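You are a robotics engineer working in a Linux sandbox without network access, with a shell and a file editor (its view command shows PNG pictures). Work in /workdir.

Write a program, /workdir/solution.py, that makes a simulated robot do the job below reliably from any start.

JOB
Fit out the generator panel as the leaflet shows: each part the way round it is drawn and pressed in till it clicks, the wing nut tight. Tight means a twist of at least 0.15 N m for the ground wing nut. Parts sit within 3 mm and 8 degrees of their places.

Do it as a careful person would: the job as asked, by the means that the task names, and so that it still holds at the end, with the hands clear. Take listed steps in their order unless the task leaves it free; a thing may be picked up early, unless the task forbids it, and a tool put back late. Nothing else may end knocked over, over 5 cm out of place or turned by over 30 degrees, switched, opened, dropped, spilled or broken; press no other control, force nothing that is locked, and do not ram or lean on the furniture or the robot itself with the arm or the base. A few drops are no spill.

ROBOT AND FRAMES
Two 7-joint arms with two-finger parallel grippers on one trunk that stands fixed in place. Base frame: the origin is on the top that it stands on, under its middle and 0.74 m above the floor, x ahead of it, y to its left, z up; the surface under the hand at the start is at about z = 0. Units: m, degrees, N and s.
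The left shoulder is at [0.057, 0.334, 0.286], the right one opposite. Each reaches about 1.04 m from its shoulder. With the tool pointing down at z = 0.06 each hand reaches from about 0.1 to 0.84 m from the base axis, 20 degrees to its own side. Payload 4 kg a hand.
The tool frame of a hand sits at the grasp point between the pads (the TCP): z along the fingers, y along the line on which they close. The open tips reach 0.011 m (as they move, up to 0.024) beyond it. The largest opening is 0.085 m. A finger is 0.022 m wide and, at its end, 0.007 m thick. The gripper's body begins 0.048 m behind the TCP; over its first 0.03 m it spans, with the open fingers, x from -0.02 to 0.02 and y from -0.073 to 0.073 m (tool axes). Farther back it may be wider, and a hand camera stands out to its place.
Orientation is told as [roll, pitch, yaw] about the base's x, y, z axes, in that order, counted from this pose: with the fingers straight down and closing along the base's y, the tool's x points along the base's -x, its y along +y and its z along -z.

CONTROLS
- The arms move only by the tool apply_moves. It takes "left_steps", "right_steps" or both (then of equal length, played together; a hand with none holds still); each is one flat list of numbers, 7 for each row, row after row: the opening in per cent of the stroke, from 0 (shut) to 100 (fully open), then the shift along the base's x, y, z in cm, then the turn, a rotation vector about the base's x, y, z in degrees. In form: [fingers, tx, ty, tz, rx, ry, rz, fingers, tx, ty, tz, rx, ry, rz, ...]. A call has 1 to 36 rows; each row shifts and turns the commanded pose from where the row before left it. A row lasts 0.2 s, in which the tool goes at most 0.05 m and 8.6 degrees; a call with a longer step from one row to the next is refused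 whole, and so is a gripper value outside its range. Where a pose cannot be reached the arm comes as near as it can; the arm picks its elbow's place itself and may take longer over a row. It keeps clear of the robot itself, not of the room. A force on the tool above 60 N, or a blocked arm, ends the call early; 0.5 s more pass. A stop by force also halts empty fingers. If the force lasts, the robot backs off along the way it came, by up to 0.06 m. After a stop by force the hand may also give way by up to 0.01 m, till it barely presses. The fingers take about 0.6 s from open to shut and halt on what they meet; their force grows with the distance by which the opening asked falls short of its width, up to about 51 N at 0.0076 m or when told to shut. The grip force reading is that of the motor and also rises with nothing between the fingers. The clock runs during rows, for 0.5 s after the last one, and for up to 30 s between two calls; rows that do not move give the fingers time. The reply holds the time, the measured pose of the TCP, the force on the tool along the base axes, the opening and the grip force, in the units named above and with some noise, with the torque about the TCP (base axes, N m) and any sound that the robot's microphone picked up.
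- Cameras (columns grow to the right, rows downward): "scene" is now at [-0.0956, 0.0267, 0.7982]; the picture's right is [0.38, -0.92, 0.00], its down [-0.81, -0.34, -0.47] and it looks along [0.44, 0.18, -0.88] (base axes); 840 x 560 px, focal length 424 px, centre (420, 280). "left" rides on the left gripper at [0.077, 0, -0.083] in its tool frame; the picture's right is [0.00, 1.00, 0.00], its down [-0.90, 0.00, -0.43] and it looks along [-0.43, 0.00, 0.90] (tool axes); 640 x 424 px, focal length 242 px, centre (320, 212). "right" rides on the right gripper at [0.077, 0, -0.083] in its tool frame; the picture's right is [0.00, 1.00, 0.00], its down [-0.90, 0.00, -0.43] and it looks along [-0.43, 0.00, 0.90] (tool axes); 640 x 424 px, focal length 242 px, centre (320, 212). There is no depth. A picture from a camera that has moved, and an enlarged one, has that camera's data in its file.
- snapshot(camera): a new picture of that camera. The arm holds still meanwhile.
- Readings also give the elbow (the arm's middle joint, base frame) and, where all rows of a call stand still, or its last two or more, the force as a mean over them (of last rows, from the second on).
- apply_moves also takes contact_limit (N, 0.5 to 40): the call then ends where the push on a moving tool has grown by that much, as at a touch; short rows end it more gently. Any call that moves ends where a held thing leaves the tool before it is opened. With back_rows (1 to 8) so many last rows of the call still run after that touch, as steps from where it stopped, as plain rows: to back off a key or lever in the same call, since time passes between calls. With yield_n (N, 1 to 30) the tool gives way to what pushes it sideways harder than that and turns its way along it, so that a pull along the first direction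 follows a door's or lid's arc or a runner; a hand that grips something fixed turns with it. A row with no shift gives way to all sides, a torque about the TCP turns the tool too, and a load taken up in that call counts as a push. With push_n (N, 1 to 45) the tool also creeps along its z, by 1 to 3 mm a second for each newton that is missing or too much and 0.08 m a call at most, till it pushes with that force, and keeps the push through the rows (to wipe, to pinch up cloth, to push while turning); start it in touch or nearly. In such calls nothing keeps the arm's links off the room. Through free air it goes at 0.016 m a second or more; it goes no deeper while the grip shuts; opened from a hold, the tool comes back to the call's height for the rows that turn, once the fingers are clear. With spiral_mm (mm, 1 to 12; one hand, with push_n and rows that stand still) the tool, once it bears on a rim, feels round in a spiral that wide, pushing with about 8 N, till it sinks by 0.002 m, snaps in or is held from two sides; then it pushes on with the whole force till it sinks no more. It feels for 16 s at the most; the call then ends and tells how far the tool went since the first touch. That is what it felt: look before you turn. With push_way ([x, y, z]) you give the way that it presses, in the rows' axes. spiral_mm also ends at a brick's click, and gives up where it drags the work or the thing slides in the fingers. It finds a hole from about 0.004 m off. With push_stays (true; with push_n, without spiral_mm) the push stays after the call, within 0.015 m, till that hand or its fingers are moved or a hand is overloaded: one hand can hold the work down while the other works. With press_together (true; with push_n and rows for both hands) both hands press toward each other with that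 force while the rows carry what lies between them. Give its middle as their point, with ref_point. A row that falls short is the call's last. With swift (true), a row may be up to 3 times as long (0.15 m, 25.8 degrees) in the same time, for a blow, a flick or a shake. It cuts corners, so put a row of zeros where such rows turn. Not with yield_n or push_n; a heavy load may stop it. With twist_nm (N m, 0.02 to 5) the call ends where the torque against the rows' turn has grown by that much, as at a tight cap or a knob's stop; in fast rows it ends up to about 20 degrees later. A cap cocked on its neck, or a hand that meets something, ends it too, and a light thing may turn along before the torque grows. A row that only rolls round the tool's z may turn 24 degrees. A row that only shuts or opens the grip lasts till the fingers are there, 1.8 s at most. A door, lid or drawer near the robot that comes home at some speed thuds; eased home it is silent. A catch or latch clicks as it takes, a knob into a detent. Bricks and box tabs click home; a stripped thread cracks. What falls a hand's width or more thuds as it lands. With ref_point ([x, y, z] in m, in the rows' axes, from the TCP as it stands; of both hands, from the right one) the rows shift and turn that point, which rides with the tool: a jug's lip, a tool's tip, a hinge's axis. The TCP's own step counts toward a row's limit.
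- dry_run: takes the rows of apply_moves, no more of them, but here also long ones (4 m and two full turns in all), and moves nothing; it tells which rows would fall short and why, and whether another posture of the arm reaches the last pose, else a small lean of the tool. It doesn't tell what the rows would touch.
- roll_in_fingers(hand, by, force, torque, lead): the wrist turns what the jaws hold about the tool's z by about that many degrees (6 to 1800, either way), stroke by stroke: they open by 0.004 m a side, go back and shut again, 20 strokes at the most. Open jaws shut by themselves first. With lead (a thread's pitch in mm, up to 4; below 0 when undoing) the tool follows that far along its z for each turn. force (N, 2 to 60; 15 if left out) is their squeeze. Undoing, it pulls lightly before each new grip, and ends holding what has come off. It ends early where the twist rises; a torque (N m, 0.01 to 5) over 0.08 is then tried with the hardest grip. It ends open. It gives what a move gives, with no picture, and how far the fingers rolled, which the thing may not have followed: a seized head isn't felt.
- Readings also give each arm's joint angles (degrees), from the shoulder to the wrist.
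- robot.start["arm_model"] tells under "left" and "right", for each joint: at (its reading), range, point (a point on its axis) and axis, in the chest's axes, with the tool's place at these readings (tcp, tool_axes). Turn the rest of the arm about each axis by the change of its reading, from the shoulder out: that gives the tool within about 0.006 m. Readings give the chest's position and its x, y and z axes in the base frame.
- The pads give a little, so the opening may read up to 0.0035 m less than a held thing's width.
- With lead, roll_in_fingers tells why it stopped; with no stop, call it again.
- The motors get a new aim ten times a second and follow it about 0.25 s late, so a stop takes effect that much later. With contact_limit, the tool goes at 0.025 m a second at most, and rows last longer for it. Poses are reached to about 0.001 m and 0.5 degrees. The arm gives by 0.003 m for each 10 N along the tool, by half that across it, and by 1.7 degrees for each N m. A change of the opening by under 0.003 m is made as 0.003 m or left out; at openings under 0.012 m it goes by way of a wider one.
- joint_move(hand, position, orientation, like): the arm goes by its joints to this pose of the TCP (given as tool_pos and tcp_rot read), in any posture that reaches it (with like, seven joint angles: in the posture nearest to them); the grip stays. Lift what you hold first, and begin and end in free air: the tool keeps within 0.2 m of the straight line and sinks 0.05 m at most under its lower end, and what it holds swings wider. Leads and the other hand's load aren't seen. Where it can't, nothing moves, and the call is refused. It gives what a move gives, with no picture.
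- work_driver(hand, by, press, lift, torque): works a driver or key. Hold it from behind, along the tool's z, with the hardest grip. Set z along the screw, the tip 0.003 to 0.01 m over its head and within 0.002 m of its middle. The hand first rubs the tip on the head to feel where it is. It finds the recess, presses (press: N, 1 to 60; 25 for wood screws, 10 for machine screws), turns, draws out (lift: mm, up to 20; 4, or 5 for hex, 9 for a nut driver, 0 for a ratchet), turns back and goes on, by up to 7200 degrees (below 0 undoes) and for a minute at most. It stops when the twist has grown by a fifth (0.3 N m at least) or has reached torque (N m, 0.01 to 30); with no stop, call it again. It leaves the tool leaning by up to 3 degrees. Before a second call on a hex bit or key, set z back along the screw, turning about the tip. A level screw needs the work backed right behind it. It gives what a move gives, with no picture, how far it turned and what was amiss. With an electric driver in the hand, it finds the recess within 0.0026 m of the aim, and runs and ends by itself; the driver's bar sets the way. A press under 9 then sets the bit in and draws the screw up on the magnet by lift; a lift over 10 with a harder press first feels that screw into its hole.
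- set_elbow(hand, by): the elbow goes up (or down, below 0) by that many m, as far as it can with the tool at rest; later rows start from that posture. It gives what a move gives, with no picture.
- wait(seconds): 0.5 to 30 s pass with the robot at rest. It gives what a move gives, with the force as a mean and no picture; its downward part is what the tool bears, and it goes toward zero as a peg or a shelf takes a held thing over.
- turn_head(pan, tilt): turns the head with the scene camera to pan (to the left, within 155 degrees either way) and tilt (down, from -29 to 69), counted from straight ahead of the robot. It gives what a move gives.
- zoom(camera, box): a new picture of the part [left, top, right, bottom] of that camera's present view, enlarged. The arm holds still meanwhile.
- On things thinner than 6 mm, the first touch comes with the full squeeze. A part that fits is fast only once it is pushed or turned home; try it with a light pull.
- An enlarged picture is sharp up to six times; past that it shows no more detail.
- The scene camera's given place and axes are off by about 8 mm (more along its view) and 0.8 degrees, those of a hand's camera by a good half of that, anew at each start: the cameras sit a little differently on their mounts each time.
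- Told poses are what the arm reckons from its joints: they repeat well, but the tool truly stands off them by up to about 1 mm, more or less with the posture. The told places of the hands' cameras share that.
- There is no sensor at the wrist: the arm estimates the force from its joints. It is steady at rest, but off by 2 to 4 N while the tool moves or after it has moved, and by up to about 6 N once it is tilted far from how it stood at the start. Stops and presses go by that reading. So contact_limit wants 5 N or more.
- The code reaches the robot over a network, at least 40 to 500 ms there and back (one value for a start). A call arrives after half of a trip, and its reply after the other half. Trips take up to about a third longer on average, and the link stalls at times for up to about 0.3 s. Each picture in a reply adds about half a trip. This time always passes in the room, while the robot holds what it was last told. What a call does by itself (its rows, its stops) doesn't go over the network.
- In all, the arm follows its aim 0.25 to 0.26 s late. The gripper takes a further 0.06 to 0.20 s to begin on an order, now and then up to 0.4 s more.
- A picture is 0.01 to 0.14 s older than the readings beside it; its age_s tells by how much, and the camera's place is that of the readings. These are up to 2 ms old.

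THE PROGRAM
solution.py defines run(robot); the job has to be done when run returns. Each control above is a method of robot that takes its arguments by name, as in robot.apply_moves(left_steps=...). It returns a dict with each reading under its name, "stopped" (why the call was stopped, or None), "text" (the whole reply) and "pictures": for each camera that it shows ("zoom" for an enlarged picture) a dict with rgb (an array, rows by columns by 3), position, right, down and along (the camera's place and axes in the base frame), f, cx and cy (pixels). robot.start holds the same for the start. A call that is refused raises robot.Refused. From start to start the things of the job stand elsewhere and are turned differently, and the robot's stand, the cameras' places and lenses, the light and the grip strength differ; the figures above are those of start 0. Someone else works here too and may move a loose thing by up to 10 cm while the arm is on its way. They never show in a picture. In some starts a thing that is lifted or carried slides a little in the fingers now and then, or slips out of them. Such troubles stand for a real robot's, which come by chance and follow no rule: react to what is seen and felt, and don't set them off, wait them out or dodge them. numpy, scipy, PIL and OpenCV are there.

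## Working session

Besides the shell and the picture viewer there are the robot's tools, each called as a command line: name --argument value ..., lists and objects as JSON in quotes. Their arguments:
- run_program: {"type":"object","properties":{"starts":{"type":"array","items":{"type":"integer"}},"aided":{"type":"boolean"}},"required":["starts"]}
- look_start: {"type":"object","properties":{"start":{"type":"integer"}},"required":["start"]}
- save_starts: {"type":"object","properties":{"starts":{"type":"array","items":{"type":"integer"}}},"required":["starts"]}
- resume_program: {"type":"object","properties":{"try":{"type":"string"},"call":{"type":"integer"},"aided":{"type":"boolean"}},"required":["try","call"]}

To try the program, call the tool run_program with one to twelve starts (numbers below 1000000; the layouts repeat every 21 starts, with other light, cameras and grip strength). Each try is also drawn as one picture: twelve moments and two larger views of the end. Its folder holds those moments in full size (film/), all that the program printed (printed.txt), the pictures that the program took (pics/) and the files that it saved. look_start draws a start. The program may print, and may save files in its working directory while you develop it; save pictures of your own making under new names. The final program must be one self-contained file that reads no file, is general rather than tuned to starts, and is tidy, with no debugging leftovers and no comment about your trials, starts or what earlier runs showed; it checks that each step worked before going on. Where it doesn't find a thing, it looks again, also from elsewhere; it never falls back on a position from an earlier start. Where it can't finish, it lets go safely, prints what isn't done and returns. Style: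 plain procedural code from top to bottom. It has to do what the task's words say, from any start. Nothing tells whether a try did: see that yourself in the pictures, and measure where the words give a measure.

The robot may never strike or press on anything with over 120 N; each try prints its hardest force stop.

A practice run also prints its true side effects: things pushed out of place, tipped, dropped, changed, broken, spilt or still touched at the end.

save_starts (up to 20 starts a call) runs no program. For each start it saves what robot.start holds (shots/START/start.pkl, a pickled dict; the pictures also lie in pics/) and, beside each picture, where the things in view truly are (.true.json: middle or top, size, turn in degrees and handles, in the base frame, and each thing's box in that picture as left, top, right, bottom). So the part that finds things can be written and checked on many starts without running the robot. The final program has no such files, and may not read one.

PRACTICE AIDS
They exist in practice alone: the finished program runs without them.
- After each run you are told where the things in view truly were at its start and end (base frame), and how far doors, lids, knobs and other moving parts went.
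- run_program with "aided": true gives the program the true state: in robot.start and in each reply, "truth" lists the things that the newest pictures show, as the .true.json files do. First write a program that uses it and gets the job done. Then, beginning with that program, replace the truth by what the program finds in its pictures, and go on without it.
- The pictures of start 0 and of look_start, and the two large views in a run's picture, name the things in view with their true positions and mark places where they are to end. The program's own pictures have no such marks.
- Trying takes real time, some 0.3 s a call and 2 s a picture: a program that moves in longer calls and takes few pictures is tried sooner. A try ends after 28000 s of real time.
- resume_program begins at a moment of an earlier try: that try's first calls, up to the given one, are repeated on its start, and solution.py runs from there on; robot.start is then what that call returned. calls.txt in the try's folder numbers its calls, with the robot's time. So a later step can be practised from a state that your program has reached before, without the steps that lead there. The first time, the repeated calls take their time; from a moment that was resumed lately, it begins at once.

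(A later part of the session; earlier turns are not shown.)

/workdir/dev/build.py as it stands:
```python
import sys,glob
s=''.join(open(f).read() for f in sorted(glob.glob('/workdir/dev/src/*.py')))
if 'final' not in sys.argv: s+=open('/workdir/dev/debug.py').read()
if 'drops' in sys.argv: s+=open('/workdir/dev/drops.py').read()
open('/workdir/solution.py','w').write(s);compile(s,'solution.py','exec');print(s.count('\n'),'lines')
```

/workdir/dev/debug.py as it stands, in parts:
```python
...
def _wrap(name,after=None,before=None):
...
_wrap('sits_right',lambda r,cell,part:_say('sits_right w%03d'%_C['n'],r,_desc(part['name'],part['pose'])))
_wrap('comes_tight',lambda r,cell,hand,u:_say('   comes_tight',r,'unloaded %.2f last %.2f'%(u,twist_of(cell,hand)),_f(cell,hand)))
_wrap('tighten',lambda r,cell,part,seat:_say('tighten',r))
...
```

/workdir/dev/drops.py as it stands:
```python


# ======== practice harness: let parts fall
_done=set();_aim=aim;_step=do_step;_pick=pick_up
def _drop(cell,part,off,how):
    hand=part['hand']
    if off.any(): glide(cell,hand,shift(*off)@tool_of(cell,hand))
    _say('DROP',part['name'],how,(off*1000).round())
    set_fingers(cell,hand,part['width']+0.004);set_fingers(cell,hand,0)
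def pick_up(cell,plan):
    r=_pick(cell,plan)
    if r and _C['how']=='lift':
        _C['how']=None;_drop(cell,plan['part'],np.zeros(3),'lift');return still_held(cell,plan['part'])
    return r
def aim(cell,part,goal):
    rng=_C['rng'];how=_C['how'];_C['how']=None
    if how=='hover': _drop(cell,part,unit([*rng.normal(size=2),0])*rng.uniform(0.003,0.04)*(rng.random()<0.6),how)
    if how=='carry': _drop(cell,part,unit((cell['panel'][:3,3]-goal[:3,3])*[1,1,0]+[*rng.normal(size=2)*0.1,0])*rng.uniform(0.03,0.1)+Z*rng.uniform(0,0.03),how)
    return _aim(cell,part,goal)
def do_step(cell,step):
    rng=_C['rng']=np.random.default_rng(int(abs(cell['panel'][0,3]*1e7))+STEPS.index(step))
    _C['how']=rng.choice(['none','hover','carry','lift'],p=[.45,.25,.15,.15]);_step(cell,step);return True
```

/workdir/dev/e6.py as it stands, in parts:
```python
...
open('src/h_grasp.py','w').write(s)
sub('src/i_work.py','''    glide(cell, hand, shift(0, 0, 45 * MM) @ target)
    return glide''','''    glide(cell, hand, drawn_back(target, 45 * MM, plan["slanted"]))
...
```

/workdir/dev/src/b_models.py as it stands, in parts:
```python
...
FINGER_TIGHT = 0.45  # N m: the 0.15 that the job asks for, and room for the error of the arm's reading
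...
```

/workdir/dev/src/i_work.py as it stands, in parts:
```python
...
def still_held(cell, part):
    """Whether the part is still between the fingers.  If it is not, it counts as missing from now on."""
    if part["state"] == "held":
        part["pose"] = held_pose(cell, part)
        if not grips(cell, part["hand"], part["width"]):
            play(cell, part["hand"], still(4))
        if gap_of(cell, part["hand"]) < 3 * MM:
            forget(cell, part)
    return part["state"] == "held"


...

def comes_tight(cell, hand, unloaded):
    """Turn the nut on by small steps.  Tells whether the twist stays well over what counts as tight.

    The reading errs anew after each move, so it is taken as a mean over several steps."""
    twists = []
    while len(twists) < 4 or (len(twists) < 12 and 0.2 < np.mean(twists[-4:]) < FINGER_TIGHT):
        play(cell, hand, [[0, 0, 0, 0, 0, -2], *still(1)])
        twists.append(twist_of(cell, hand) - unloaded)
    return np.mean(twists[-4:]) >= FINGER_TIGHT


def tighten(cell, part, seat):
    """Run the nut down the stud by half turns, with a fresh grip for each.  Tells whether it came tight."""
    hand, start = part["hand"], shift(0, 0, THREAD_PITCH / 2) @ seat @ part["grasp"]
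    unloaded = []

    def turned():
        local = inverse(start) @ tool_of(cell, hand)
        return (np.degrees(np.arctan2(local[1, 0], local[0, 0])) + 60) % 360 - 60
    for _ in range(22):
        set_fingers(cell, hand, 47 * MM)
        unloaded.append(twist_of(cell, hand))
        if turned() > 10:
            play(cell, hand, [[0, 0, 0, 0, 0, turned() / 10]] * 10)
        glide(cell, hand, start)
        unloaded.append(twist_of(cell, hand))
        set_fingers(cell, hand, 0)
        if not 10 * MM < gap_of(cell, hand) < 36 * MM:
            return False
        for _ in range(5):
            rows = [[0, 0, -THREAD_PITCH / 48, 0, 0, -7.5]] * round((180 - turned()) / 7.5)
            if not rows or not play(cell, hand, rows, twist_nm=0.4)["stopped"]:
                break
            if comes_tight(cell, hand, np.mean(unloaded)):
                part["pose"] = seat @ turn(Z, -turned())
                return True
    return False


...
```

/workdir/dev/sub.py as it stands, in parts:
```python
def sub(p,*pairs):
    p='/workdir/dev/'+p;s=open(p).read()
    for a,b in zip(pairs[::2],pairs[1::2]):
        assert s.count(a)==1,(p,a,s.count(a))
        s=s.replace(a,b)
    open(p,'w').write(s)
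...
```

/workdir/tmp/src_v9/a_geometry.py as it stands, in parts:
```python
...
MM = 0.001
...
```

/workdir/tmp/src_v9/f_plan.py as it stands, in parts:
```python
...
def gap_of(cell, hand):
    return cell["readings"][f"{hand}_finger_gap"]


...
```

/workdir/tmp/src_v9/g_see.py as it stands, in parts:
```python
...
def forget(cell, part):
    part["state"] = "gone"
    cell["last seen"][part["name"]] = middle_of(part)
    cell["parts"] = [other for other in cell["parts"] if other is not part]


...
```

```bash
cd /workdir/dev; python3 - <<'EOF'
from sub import *
sub('src/i_work.py','''        if gap_of(cell, part["hand"]) < 3 * MM:
            forget(cell, part)
''','''        if gap_of(cell, part["hand"]) < 3 * MM:
            print(f"The {part['name']} slipped from the fingers.")
            forget(cell, part)
''','''def comes_tight(cell, hand, unloaded):
    """Turn the nut on by small steps.  Tells whether the twist stays well over what counts as tight.
''','''def lasting_twist(cell, hand, unloaded):
    """Turn the nut on by small steps.  Returns the twist that it keeps up against them.
''','''    return np.mean(twists[-4:]) >= FINGER_TIGHT
''','''    return np.mean(twists[-4:])
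''','''            if comes_tight(cell, hand, np.mean(unloaded)):
''','''            twist = lasting_twist(cell, hand, np.mean(unloaded))
            if twist >= FINGER_TIGHT:
                print(f"The wing nut is tight at {twist:.2f} N m.")
''')
sub('debug.py',"_wrap('comes_tight'","_wrap('lasting_twist'")
EOF
python3 build.py; df -h /workdir | tail -1
```

```text
2233 lines
/dev/vda        252G   11G   71G  13% /
```

run_program --starts '[1021,107,191,42,1027,1028,1029,1030,1032,1033]' --aided true

```text
start 1021: the program ran to its end; ended at 1000 s after 472 calls; force stops 0; side effects: none; picture: runs/039_start1021/film.png
truly, at the start (base frame, m): ground collar middle [0.18, -0.234, 0.005], turned -88.0 degrees; square outlet middle [0.095, 0.22, 0.017], turned -165.0 degrees; reset breaker middle [0.433, -0.044, 0.011], turned -168.0 degrees; reset breaker middle [0.437, 0.063, 0.011], turned -99.0 degrees; round outlet middle [0.152, 0.103, 0.019], turned 133.0 degrees; accessory port middle [0.097, -0.001, 0.017], turned -59.0 degrees; engine switch middle [0.38, 0.632, 0.014], turned -109.0 degrees; volt meter middle [0.338, 0.493, 0.018], turned -9.0 degrees; hour meter middle [0.485, 0.543, 0.016], turned 155.0 degrees; green pilot light middle [0.332, 0.565, 0.013], turned -65.0 degrees; orange pilot light middle [0.319, 0.622, 0.013], turned 164.0 degrees; dust cap middle [0.163, -0.046, 0.009], turned 89.0 degrees; ground wing nut middle [0.284, -0.225, 0.009], turned 43.0 degrees; generator panel leaflet middle [0.635, 0.247, 0.133], turned -94.0 degrees
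truly, at the end (base frame, m): ground collar middle [0.331, 0.046, 0.05], turned -61.0 degrees; square outlet middle [0.259, 0.355, 0.037], turned -90.0 degrees; square outlet middle [0.259, 0.29, 0.037], turned -90.0 degrees; reset breaker middle [0.259, 0.111, 0.042], turned -90.0 degrees; reset breaker middle [0.259, 0.235, 0.042], turned -90.0 degrees; round outlet middle [0.259, 0.173, 0.035], turned 150.0 degrees; accessory port middle [0.259, 0.052, 0.037], turned -59.0 degrees; engine switch middle [0.331, 0.36, 0.042], turned -90.0 degrees; volt meter middle [0.331, 0.295, 0.036], turned -90.0 degrees; hour meter middle [0.331, 0.22, 0.038], turned -90.0 degrees; green pilot light middle [0.331, 0.158, 0.042], turned -113.0 degrees; orange pilot light middle [0.331, 0.111, 0.042], turned 44.0 degrees; dust cap middle [0.259, 0.052, 0.054], turned 89.0 degrees; ground wing nut middle [0.331, 0.045, 0.063], turned 165.0 degrees
The wing nut is tight at 0.45 N m.
The green pilot light slipped from the fingers.
All parts are fitted.

start 107: the program ran to its end; ended at 1038 s after 496 calls; force stops 0; side effects: none; picture: runs/039_start107/film.png
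truly, at the start (base frame, m): ground collar middle [0.745, 0.16, 0.005], turned 92.0 degrees; square outlet middle [0.539, -0.21, 0.017], turned 73.0 degrees; square outlet middle [0.322, -0.11, 0.017], turned -88.0 degrees; reset breaker middle [0.829, 0.041, 0.011], turned -164.0 degrees; reset breaker middle [0.843, -0.044, 0.011], turned 120.0 degrees; round outlet middle [0.724, -0.201, 0.019], turned -86.0 degrees; accessory port middle [0.628, -0.159, 0.017], turned 68.0 degrees; engine switch middle [0.19, -0.063, 0.014], turned 135.0 degrees; volt meter middle [0.542, 0.131, 0.018], turned 154.0 degrees; hour meter middle [0.169, 0.141, 0.016], turned 35.0 degrees; green pilot light middle [0.257, -0.248, 0.013], turned -81.0 degrees; orange pilot light middle [0.261, -0.149, 0.013], turned 96.0 degrees; dust cap middle [0.669, 0.11, 0.009], turned -24.0 degrees; ground wing nut middle [0.892, 0.145, 0.009], turned -8.0 degrees; generator panel leaflet middle [0.559, 0.294, 0.133], turned 0.0 degrees
truly, at the end (base frame, m): ground collar middle [0.655, 0.032, 0.05], turned 58.0 degrees; square outlet middle [0.345, -0.041, 0.037], turned 0.0 degrees; square outlet middle [0.41, -0.041, 0.037], turned 0.0 degrees; reset breaker middle [0.465, -0.041, 0.042], turned 0.0 degrees; reset breaker middle [0.589, -0.041, 0.042], turned 180.0 degrees; round outlet middle [0.526, -0.041, 0.035], turned -120.0 degrees; accessory port middle [0.648, -0.041, 0.037], turned 73.0 degrees; engine switch middle [0.34, 0.031, 0.042], turned 0.0 degrees; volt meter middle [0.405, 0.031, 0.036], turned 0.0 degrees; hour meter middle [0.48, 0.031, 0.038], turned 0.0 degrees; green pilot light middle [0.542, 0.031, 0.042], turned -21.0 degrees; orange pilot light middle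 [0.589, 0.031, 0.042], turned 155.0 degrees; dust cap middle [0.648, -0.041, 0.054], turned -24.0 degrees; ground wing nut middle [0.655, 0.031, 0.063], turned -39.0 degrees; generator panel leaflet middle [0.559, 0.294, 0.133], turned 0.0 degrees
The wing nut is tight at 0.47 N m.
All parts are fitted.

start 191: the program ran to its end; ended at 896 s after 470 calls; force stops 0; side effects: none; picture: runs/039_start191/film.png
truly, at the start (base frame, m): ground collar middle [0.745, 0.16, 0.005], turned 92.0 degrees; square outlet middle [0.539, -0.21, 0.017], turned 73.0 degrees; square outlet middle [0.322, -0.11, 0.017], turned -88.0 degrees; reset breaker middle [0.829, 0.041, 0.011], turned -164.0 degrees; reset breaker middle [0.843, -0.044, 0.011], turned 120.0 degrees; round outlet middle [0.724, -0.201, 0.019], turned -86.0 degrees; accessory port middle [0.628, -0.159, 0.017], turned 68.0 degrees; engine switch middle [0.19, -0.063, 0.014], turned 135.0 degrees; volt meter middle [0.542, 0.131, 0.018], turned 154.0 degrees; hour meter middle [0.169, 0.141, 0.016], turned 35.0 degrees; green pilot light middle [0.257, -0.248, 0.013], turned -81.0 degrees; orange pilot light middle [0.261, -0.149, 0.013], turned 96.0 degrees; dust cap middle [0.669, 0.11, 0.009], turned -24.0 degrees; ground wing nut middle [0.892, 0.145, 0.009], turned -8.0 degrees; generator panel leaflet middle [0.559, 0.294, 0.133], turned 0.0 degrees
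truly, at the end (base frame, m): ground collar middle [0.655, 0.032, 0.05], turned 59.0 degrees; square outlet middle [0.41, -0.041, 0.037], turned 0.0 degrees; square outlet middle [0.345, -0.041, 0.037], turned 0.0 degrees; reset breaker middle [0.465, -0.041, 0.042], turned 0.0 degrees; reset breaker middle [0.589, -0.041, 0.042], turned 179.0 degrees; round outlet middle [0.527, -0.041, 0.035], turned -120.0 degrees; accessory port middle [0.648, -0.041, 0.037], turned 102.0 degrees; engine switch middle [0.34, 0.031, 0.042], turned -1.0 degrees; volt meter middle [0.405, 0.031, 0.036], turned 0.0 degrees; hour meter middle [0.48, 0.031, 0.038], turned 0.0 degrees; green pilot light middle [0.542, 0.031, 0.042], turned -22.0 degrees; orange pilot light middle [0.589, 0.031, 0.042], turned 142.0 degrees; dust cap middle [0.648, -0.041, 0.054], turned 6.0 degrees; ground wing nut middle [0.655, 0.031, 0.063], turned 1.0 degrees; generator panel leaflet middle [0.559, 0.294, 0.133], turned 0.0 degrees
The wing nut is tight at 0.46 N m.
All parts are fitted.

start 42: the program ran to its end; ended at 966 s after 530 calls; force stops 0; side effects: none; picture: runs/039_start42/film.png
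truly, at the start (base frame, m): ground collar middle [0.396, 0.312, 0.005], turned 140.0 degrees; square outlet middle [0.451, 0.397, 0.017], turned 151.0 degrees; square outlet middle [0.22, 0.541, 0.017], turned -132.0 degrees; reset breaker middle [0.32, -0.023, 0.011], turned -141.0 degrees; reset breaker middle [0.099, 0.079, 0.011], turned -85.0 degrees; round outlet middle [0.484, -0.103, 0.019], turned -1.0 degrees; accessory port middle [0.367, -0.235, 0.017], turned 137.0 degrees; engine switch middle [0.476, 0.718, 0.014], turned -45.0 degrees; volt meter middle [0.216, 0.73, 0.018], turned 48.0 degrees; hour meter middle [0.323, 0.628, 0.016], turned -46.0 degrees; green pilot light middle [0.368, 0.572, 0.013], turned -13.0 degrees; orange pilot light middle [0.08, 0.408, 0.013], turned -46.0 degrees; dust cap middle [0.165, -0.091, 0.009], turned 171.0 degrees; ground wing nut middle [0.426, 0.119, 0.009], turned 21.0 degrees; generator panel leaflet middle [0.632, 0.175, 0.133], turned -88.0 degrees
truly, at the end (base frame, m): ground collar middle [0.331, 0.095, 0.049], turned 108.0 degrees; square outlet middle [0.259, 0.34, 0.037], turned -90.0 degrees; square outlet middle [0.259, 0.405, 0.037], turned -90.0 degrees; reset breaker middle [0.259, 0.285, 0.042], turned -90.0 degrees; reset breaker middle [0.259, 0.161, 0.042], turned -90.0 degrees; round outlet middle [0.259, 0.223, 0.035], turned 30.0 degrees; accessory port middle [0.259, 0.102, 0.037], turned -164.0 degrees; engine switch middle [0.331, 0.41, 0.042], turned -90.0 degrees; volt meter middle [0.331, 0.345, 0.036], turned -90.0 degrees; hour meter middle [0.331, 0.27, 0.038], turned -90.0 degrees; green pilot light middle [0.331, 0.208, 0.042], turned -73.0 degrees; orange pilot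 light middle [0.331, 0.161, 0.042], turned -136.0 degrees; dust cap middle [0.259, 0.102, 0.054], turned -159.0 degrees; ground wing nut middle [0.331, 0.095, 0.062], turned 87.0 degrees
The wing nut is tight at 0.48 N m.
All parts are fitted.

start 1027: the program ran to its end; ended at 1039 s after 521 calls; force stops 0; side effects: none; picture: runs/039_start1027/film.png
truly, at the start (base frame, m): ground collar middle [0.121, 0.176, 0.005], turned 7.0 degrees; square outlet middle [0.821, -0.081, 0.017], turned 155.0 degrees; square outlet middle [0.907, 0.07, 0.017], turned -62.0 degrees; reset breaker middle [0.185, -0.124, 0.011], turned 90.0 degrees; reset breaker middle [0.063, 0.107, 0.011], turned 20.0 degrees; round outlet middle [0.424, 0.139, 0.019], turned -70.0 degrees; accessory port middle [0.061, -0.075, 0.017], turned -157.0 degrees; engine switch middle [0.705, 0.219, 0.014], turned -16.0 degrees; volt meter middle [0.713, -0.041, 0.018], turned 147.0 degrees; hour meter middle [0.505, -0.123, 0.016], turned 115.0 degrees; green pilot light middle [0.79, 0.038, 0.013], turned 42.0 degrees; orange pilot light middle [0.484, 0.239, 0.013], turned -53.0 degrees; dust cap middle [0.187, 0.137, 0.009], turned -100.0 degrees; ground wing nut middle [0.113, -0.171, 0.009], turned -64.0 degrees; generator panel leaflet middle [0.394, -0.27, 0.133], turned 180.0 degrees
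truly, at the end (base frame, m): ground collar middle [0.246, -0.031, 0.05], turned 6.0 degrees; square outlet middle [0.555, 0.041, 0.037], turned 180.0 degrees; square outlet middle [0.49, 0.041, 0.037], turned -180.0 degrees; reset breaker middle [0.435, 0.041, 0.042], turned 0.0 degrees; reset breaker middle [0.311, 0.041, 0.042], turned 1.0 degrees; round outlet middle [0.373, 0.041, 0.035], turned -180.0 degrees; accessory port middle [0.252, 0.041, 0.037], turned -128.0 degrees; engine switch middle [0.56, -0.031, 0.042], turned -180.0 degrees; volt meter middle [0.495, -0.031, 0.036], turned -180.0 degrees; hour meter middle [0.42, -0.031, 0.038], turned 180.0 degrees; green pilot light middle [0.358, -0.031, 0.042], turned -103.0 degrees; orange pilot light middle [0.311, -0.031, 0.042], turned -22.0 degrees; dust cap middle [0.252, 0.041, 0.054], turned -162.0 degrees; ground wing nut middle [0.245, -0.031, 0.063], turned -23.0 degrees; generator panel leaflet middle [0.394, -0.27, 0.133], turned 180.0 degrees
The wing nut is tight at 0.46 N m.
All parts are fitted.

start 1028: the program ran to its end; ended at 1044 s after 498 calls; force stops 0; side effects: none; picture: runs/039_start1028/film.png
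truly, at the start (base frame, m): ground collar middle [0.671, 0.121, 0.005], turned 102.0 degrees; square outlet middle [0.295, -0.176, 0.017], turned -24.0 degrees; square outlet middle [0.065, -0.137, 0.017], turned 37.0 degrees; reset breaker middle [0.834, -0.1, 0.011], turned -129.0 degrees; reset breaker middle [0.76, 0.136, 0.011], turned -30.0 degrees; round outlet middle [0.544, -0.177, 0.019], turned 154.0 degrees; accessory port middle [0.764, -0.254, 0.017], turned 44.0 degrees; engine switch middle [0.209, 0.101, 0.014], turned 148.0 degrees; volt meter middle [0.56, 0.112, 0.018], turned -170.0 degrees; hour meter middle [0.35, 0.134, 0.016], turned -17.0 degrees; green pilot light middle [0.471, 0.142, 0.013], turned 125.0 degrees; orange pilot light middle [0.246, 0.154, 0.013], turned 147.0 degrees; dust cap middle [0.841, 0.051, 0.009], turned 91.0 degrees; ground wing nut middle [0.725, 0.072, 0.009], turned 114.0 degrees; generator panel leaflet middle [0.414, 0.3, 0.133], turned 1.0 degrees
truly, at the end (base frame, m): ground collar middle [0.655, 0.031, 0.05], turned 66.0 degrees; square outlet middle [0.345, -0.041, 0.037], turned 0.0 degrees; square outlet middle [0.41, -0.041, 0.037], turned 0.0 degrees; reset breaker middle [0.589, -0.041, 0.042], turned 180.0 degrees; reset breaker middle [0.465, -0.041, 0.042], turned -180.0 degrees; round outlet middle [0.527, -0.041, 0.035], turned 120.0 degrees; accessory port middle [0.648, -0.041, 0.037], turned 75.0 degrees; engine switch middle [0.34, 0.031, 0.042], turned 0.0 degrees; volt meter middle [0.405, 0.031, 0.036], turned 0.0 degrees; hour meter middle [0.48, 0.031, 0.038], turned 0.0 degrees; green pilot light middle [0.542, 0.031, 0.042], turned 95.0 degrees; orange pilot light middle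 [0.589, 0.031, 0.042], turned 116.0 degrees; dust cap middle [0.648, -0.041, 0.054], turned 90.0 degrees; ground wing nut middle [0.655, 0.031, 0.063], turned 43.0 degrees; generator panel leaflet middle [0.414, 0.3, 0.133], turned 1.0 degrees
The wing nut is tight at 0.51 N m.
All parts are fitted.

start 1029: the program ran to its end; ended at 961 s after 464 calls; force stops 0; side effects: none; picture: runs/039_start1029/film.png
truly, at the start (base frame, m): ground collar middle [0.396, 0.312, 0.005], turned 140.0 degrees; square outlet middle [0.451, 0.397, 0.017], turned 151.0 degrees; square outlet middle [0.22, 0.541, 0.017], turned -132.0 degrees; reset breaker middle [0.32, -0.023, 0.011], turned -141.0 degrees; reset breaker middle [0.099, 0.079, 0.011], turned -85.0 degrees; round outlet middle [0.484, -0.103, 0.019], turned -1.0 degrees; accessory port middle [0.367, -0.235, 0.017], turned 137.0 degrees; engine switch middle [0.476, 0.718, 0.014], turned -45.0 degrees; volt meter middle [0.216, 0.73, 0.018], turned 48.0 degrees; hour meter middle [0.323, 0.628, 0.016], turned -46.0 degrees; green pilot light middle [0.368, 0.572, 0.013], turned -13.0 degrees; orange pilot light middle [0.08, 0.408, 0.013], turned -46.0 degrees; dust cap middle [0.165, -0.091, 0.009], turned 171.0 degrees; ground wing nut middle [0.426, 0.119, 0.009], turned 21.0 degrees; generator panel leaflet middle [0.632, 0.175, 0.133], turned -88.0 degrees
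truly, at the end (base frame, m): ground collar middle [0.331, 0.096, 0.05], turned 110.0 degrees; square outlet middle [0.259, 0.34, 0.037], turned -90.0 degrees; square outlet middle [0.259, 0.405, 0.037], turned -90.0 degrees; reset breaker middle [0.259, 0.285, 0.042], turned -90.0 degrees; reset breaker middle [0.259, 0.161, 0.042], turned -90.0 degrees; round outlet middle [0.259, 0.223, 0.035], turned 30.0 degrees; accessory port middle [0.259, 0.102, 0.037], turned -163.0 degrees; engine switch middle [0.331, 0.41, 0.042], turned -90.0 degrees; volt meter middle [0.331, 0.345, 0.036], turned -90.0 degrees; hour meter middle [0.331, 0.27, 0.038], turned -90.0 degrees; green pilot light middle [0.331, 0.208, 0.042], turned -72.0 degrees; orange pilot light middle [0.331, 0.161, 0.042], turned -13.0 degrees; dust cap middle [0.259, 0.102, 0.054], turned 170.0 degrees; ground wing nut middle [0.331, 0.095, 0.063], turned 112.0 degrees
The wing nut is tight at 0.46 N m.
All parts are fitted.

start 1030: the program ran to its end; ended at 971 s after 502 calls; force stops 0; side effects: none; picture: runs/039_start1030/film.png
truly, at the start (base frame, m): ground collar middle [0.707, -0.121, 0.005], turned -4.0 degrees; square outlet middle [0.246, 0.101, 0.017], turned -41.0 degrees; square outlet middle [0.269, -0.173, 0.017], turned -119.0 degrees; reset breaker middle [0.533, -0.171, 0.011], turned -116.0 degrees; reset breaker middle [0.717, -0.251, 0.011], turned 129.0 degrees; round outlet middle [0.837, 0.112, 0.019], turned 118.0 degrees; accessory port middle [0.928, 0.002, 0.017], turned 6.0 degrees; engine switch middle [0.427, 0.15, 0.014], turned -64.0 degrees; volt meter middle [0.05, -0.142, 0.018], turned 58.0 degrees; hour meter middle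 [0.192, -0.032, 0.016], turned 79.0 degrees; green pilot light middle [0.236, 0.181, 0.013], turned -20.0 degrees; orange pilot light middle [0.357, 0.106, 0.013], turned 132.0 degrees; dust cap middle [0.698, 0.145, 0.009], turned 173.0 degrees; ground wing nut middle [0.599, 0.123, 0.009], turned 107.0 degrees; generator panel leaflet middle [0.537, 0.301, 0.133], turned 0.0 degrees
truly, at the end (base frame, m): ground collar middle [0.655, 0.031, 0.05], turned -5.0 degrees; square outlet middle [0.345, -0.041, 0.037], turned 0.0 degrees; square outlet middle [0.41, -0.041, 0.037], turned 0.0 degrees; reset breaker middle [0.465, -0.041, 0.042], turned -180.0 degrees; reset breaker middle [0.589, -0.041, 0.042], turned 180.0 degrees; round outlet middle [0.527, -0.041, 0.035], turned 120.0 degrees; accessory port middle [0.648, -0.041, 0.037], turned 42.0 degrees; engine switch middle [0.34, 0.031, 0.042], turned 0.0 degrees; volt meter middle [0.405, 0.031, 0.036], turned 0.0 degrees; hour meter middle [0.48, 0.031, 0.038], turned 0.0 degrees; green pilot light middle [0.542, 0.031, 0.042], turned -109.0 degrees; orange pilot light middle [0.589, 0.031, 0.042], turned 71.0 degrees; dust cap middle [0.648, -0.041, 0.054], turned 143.0 degrees; ground wing nut middle [0.655, 0.031, 0.063], turned -168.0 degrees; generator panel leaflet middle [0.537, 0.301, 0.133], turned 0.0 degrees
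The wing nut is tight at 0.48 N m.
All parts are fitted.

start 1032: the program ran to its end; ended at 805 s after 452 calls; force stops 0; side effects: none; picture: runs/039_start1032/film.png
truly, at the start (base frame, m): ground collar middle [0.241, -0.192, 0.005], turned -59.0 degrees; square outlet middle [0.517, 0.469, 0.017], turned -117.0 degrees; square outlet middle [0.364, 0.475, 0.017], turned -167.0 degrees; reset breaker middle [0.392, -0.152, 0.011], turned -145.0 degrees; reset breaker middle [0.391, -0.27, 0.011], turned -92.0 degrees; round outlet middle [0.156, 0.193, 0.019], turned 168.0 degrees; accessory port middle [0.248, -0.252, 0.017], turned -82.0 degrees; engine switch middle [0.176, 0.52, 0.014], turned -152.0 degrees; volt meter middle [0.384, 0.589, 0.018], turned -9.0 degrees; hour meter middle [0.445, 0.27, 0.016], turned -175.0 degrees; green pilot light middle [0.136, 0.276, 0.013], turned -98.0 degrees; dust cap middle [0.202, -0.107, 0.009], turned 106.0 degrees; ground wing nut middle [0.428, -0.011, 0.009], turned -67.0 degrees; generator panel leaflet middle [0.607, 0.075, 0.133], turned -95.0 degrees; terminal box middle [0.67, -0.485, 0.025], turned -78.0 degrees
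truly, at the end (base frame, m): ground collar middle [0.331, -0.004, 0.05], turned -59.0 degrees; square outlet middle [0.259, 0.305, 0.037], turned -90.0 degrees; square outlet middle [0.259, 0.24, 0.037], turned -90.0 degrees; reset breaker middle [0.259, 0.061, 0.042], turned -90.0 degrees; reset breaker middle [0.259, 0.185, 0.042], turned -90.0 degrees; round outlet middle [0.259, 0.123, 0.035], turned 150.0 degrees; accessory port middle [0.259, 0.002, 0.037], turned -48.0 degrees; engine switch middle [0.331, 0.31, 0.042], turned -90.0 degrees; volt meter middle [0.331, 0.245, 0.036], turned -90.0 degrees; hour meter middle [0.331, 0.17, 0.038], turned -90.0 degrees; green pilot light middle [0.331, 0.108, 0.042], turned -8.0 degrees; orange pilot light middle [0.331, 0.061, 0.042], turned 140.0 degrees; dust cap middle [0.259, 0.002, 0.054], turned 105.0 degrees; ground wing nut middle [0.331, -0.005, 0.063], turned -75.0 degrees
The wing nut is tight at 0.45 N m.
All parts are fitted.

start 1033: the program ran to its end; ended at 810 s after 449 calls; force stops 0; side effects: none; picture: runs/039_start1033/film.png
truly, at the start (base frame, m): ground collar middle [0.621, 0.182, 0.005], turned 98.0 degrees; square outlet middle [0.418, -0.161, 0.017], turned -73.0 degrees; square outlet middle [0.202, 0.256, 0.017], turned 93.0 degrees; reset breaker middle [0.83, 0.04, 0.011], turned 69.0 degrees; reset breaker middle [0.751, 0.133, 0.011], turned -137.0 degrees; round outlet middle [0.516, -0.185, 0.019], turned 100.0 degrees; accessory port middle [0.704, -0.159, 0.017], turned 170.0 degrees; engine switch middle [0.19, -0.075, 0.014], turned -80.0 degrees; volt meter middle [0.064, 0.104, 0.018], turned -137.0 degrees; hour meter middle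 [0.302, -0.148, 0.016], turned -62.0 degrees; green pilot light middle [0.198, 0.129, 0.013], turned -14.0 degrees; orange pilot light middle [0.277, 0.15, 0.013], turned 96.0 degrees; dust cap middle [0.617, 0.128, 0.009], turned -126.0 degrees; ground wing nut middle [0.763, -0.034, 0.009], turned 48.0 degrees; generator panel leaflet middle [0.535, 0.318, 0.133], turned -3.0 degrees
truly, at the end (base frame, m): ground collar middle [0.655, 0.032, 0.05], turned 97.0 degrees; square outlet middle [0.345, -0.041, 0.037], turned 0.0 degrees; square outlet middle [0.41, -0.041, 0.037], turned 0.0 degrees; reset breaker middle [0.465, -0.041, 0.042], turned 0.0 degrees; reset breaker middle [0.589, -0.041, 0.042], turned 180.0 degrees; round outlet middle [0.527, -0.041, 0.035], turned 0.0 degrees; accessory port middle [0.648, -0.041, 0.037], turned -164.0 degrees; engine switch middle [0.34, 0.031, 0.042], turned 0.0 degrees; volt meter middle [0.405, 0.031, 0.036], turned 0.0 degrees; hour meter middle [0.48, 0.031, 0.038], turned 0.0 degrees; green pilot light middle [0.542, 0.031, 0.042], turned -75.0 degrees; orange pilot light middle [0.589, 0.031, 0.042], turned 66.0 degrees; dust cap middle [0.648, -0.041, 0.054], turned -157.0 degrees; ground wing nut middle [0.655, 0.031, 0.063], turned 14.0 degrees; generator panel leaflet middle [0.535, 0.318, 0.133], turned -3.0 degrees
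The wing nut is tight at 0.51 N m.
All parts are fitted.
```

```bash
cd /workdir; n=$(ls -d runs/* | tail -1 | cut -c6-8); python3 dev/t_sum.py $n; grep -h 'in hand.*dust cap at' runs/${n}_*/log.txt | sed 's/.*| true//' ; cd dev; python3 build.py final
```

```text
## 039_start1021 ['END real 1329'] 
   ok   green pilot lig left1 search1 bringF1 swingF1 hunt1
## 039_start1027 ['END real 1395'] 
   ok   volt meter      left1 tips1
   ok   green pilot lig pickF1 tips1 revF1
   ok   square outlet   left1 tips1
   ok   accessory port  tips1
## 039_start1028 ['END real 1365'] 
   ok   reset breaker   REF2
   ok   reset breaker   REF1
   ok   accessory port  tips1
## 039_start1029 ['END real 1277'] 
   ok   reset breaker   REF1
## 039_start1030 ['END real 1319'] 
   ok   hour meter      pickF1 revF1
   ok   accessory port  tips1
## 039_start1032 ['END real 1119'] 
   ok   accessory port  tips1
## 039_start1033 ['END real 1103'] 
   ok   reset breaker   tips1
   ok   accessory port  tips1
## 039_start107 ['END real 1364'] 
   ok   hour meter      search1 noplan1
   ok   accessory port  tips1
## 039_start191 ['END real 1205'] 
   ok   orange pilot li tips1
## 039_start42 ['END real 1295'] 
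   ok   green pilot lig tips1
   ok   orange pilot li tips1
   ok   reset breaker   REF1
 dust cap d [ 0.6 -1.5 -0.4] yaw 89.0 tilt 0
 dust cap d [ 0.2  0.9 -0.7] yaw -162.0 tilt 1
 dust cap d [ 1.7 -0.6  0.6] yaw 91.0 tilt 0
 dust cap d [-1.7 -0.9 -0.6] yaw 171.0 tilt 0
 dust cap d [ 0.8 -1.7 -1.1] yaw 143.0 tilt 0
 dust cap d [2.1 0.7 0. ] yaw 105.0 tilt 0
 dust cap d [ 0.5  1.  -0.1] yaw -156.0 tilt 1
 dust cap d [-0.8 -1.5 -0.4] yaw -24.0 tilt 0
 dust cap d [ 0.5 -0.4 -1.2] yaw 6.0 tilt 0
 dust cap d [0.9 1.6 0.1] yaw -158.0 tilt 1
2158 lines
```

```bash
cd /workdir/dev; python3 build.py final; cd ..; cp solution.py tmp/final_v10.py; rm -rf tmp/src_v10; cp -r dev/src tmp/src_v10; md5sum solution.py; grep -n 'print(\|open(\|truth\|^import\|^from' solution.py; awk 'length>120' solution.py | wc -l; ls runs | grep -c 'start20[12][0-9]$'
```

```text
2158 lines
9226b7d5704526f3985952375575595d  solution.py
9:import itertools
11:import cv2
12:import numpy as np
13:from scipy import ndimage
14:from scipy.optimize import least_squares
15:from scipy.sparse.csgraph import shortest_path
16:from scipy.spatial import ConvexHull
17:from scipy.spatial.transform import Rotation
1786:            print(f"The {part['name']} slipped from the fingers.")
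2080:                print(f"The wing nut is tight at {twist:.2f} N m.")
2147:        print("Not done: the panel could not be found and measured, so nothing is fitted.")
2153:            print("Not done:", ", ".join(name for name, _ in STEPS[number:]))
2156:        print("All parts are fitted.")
0
0
```

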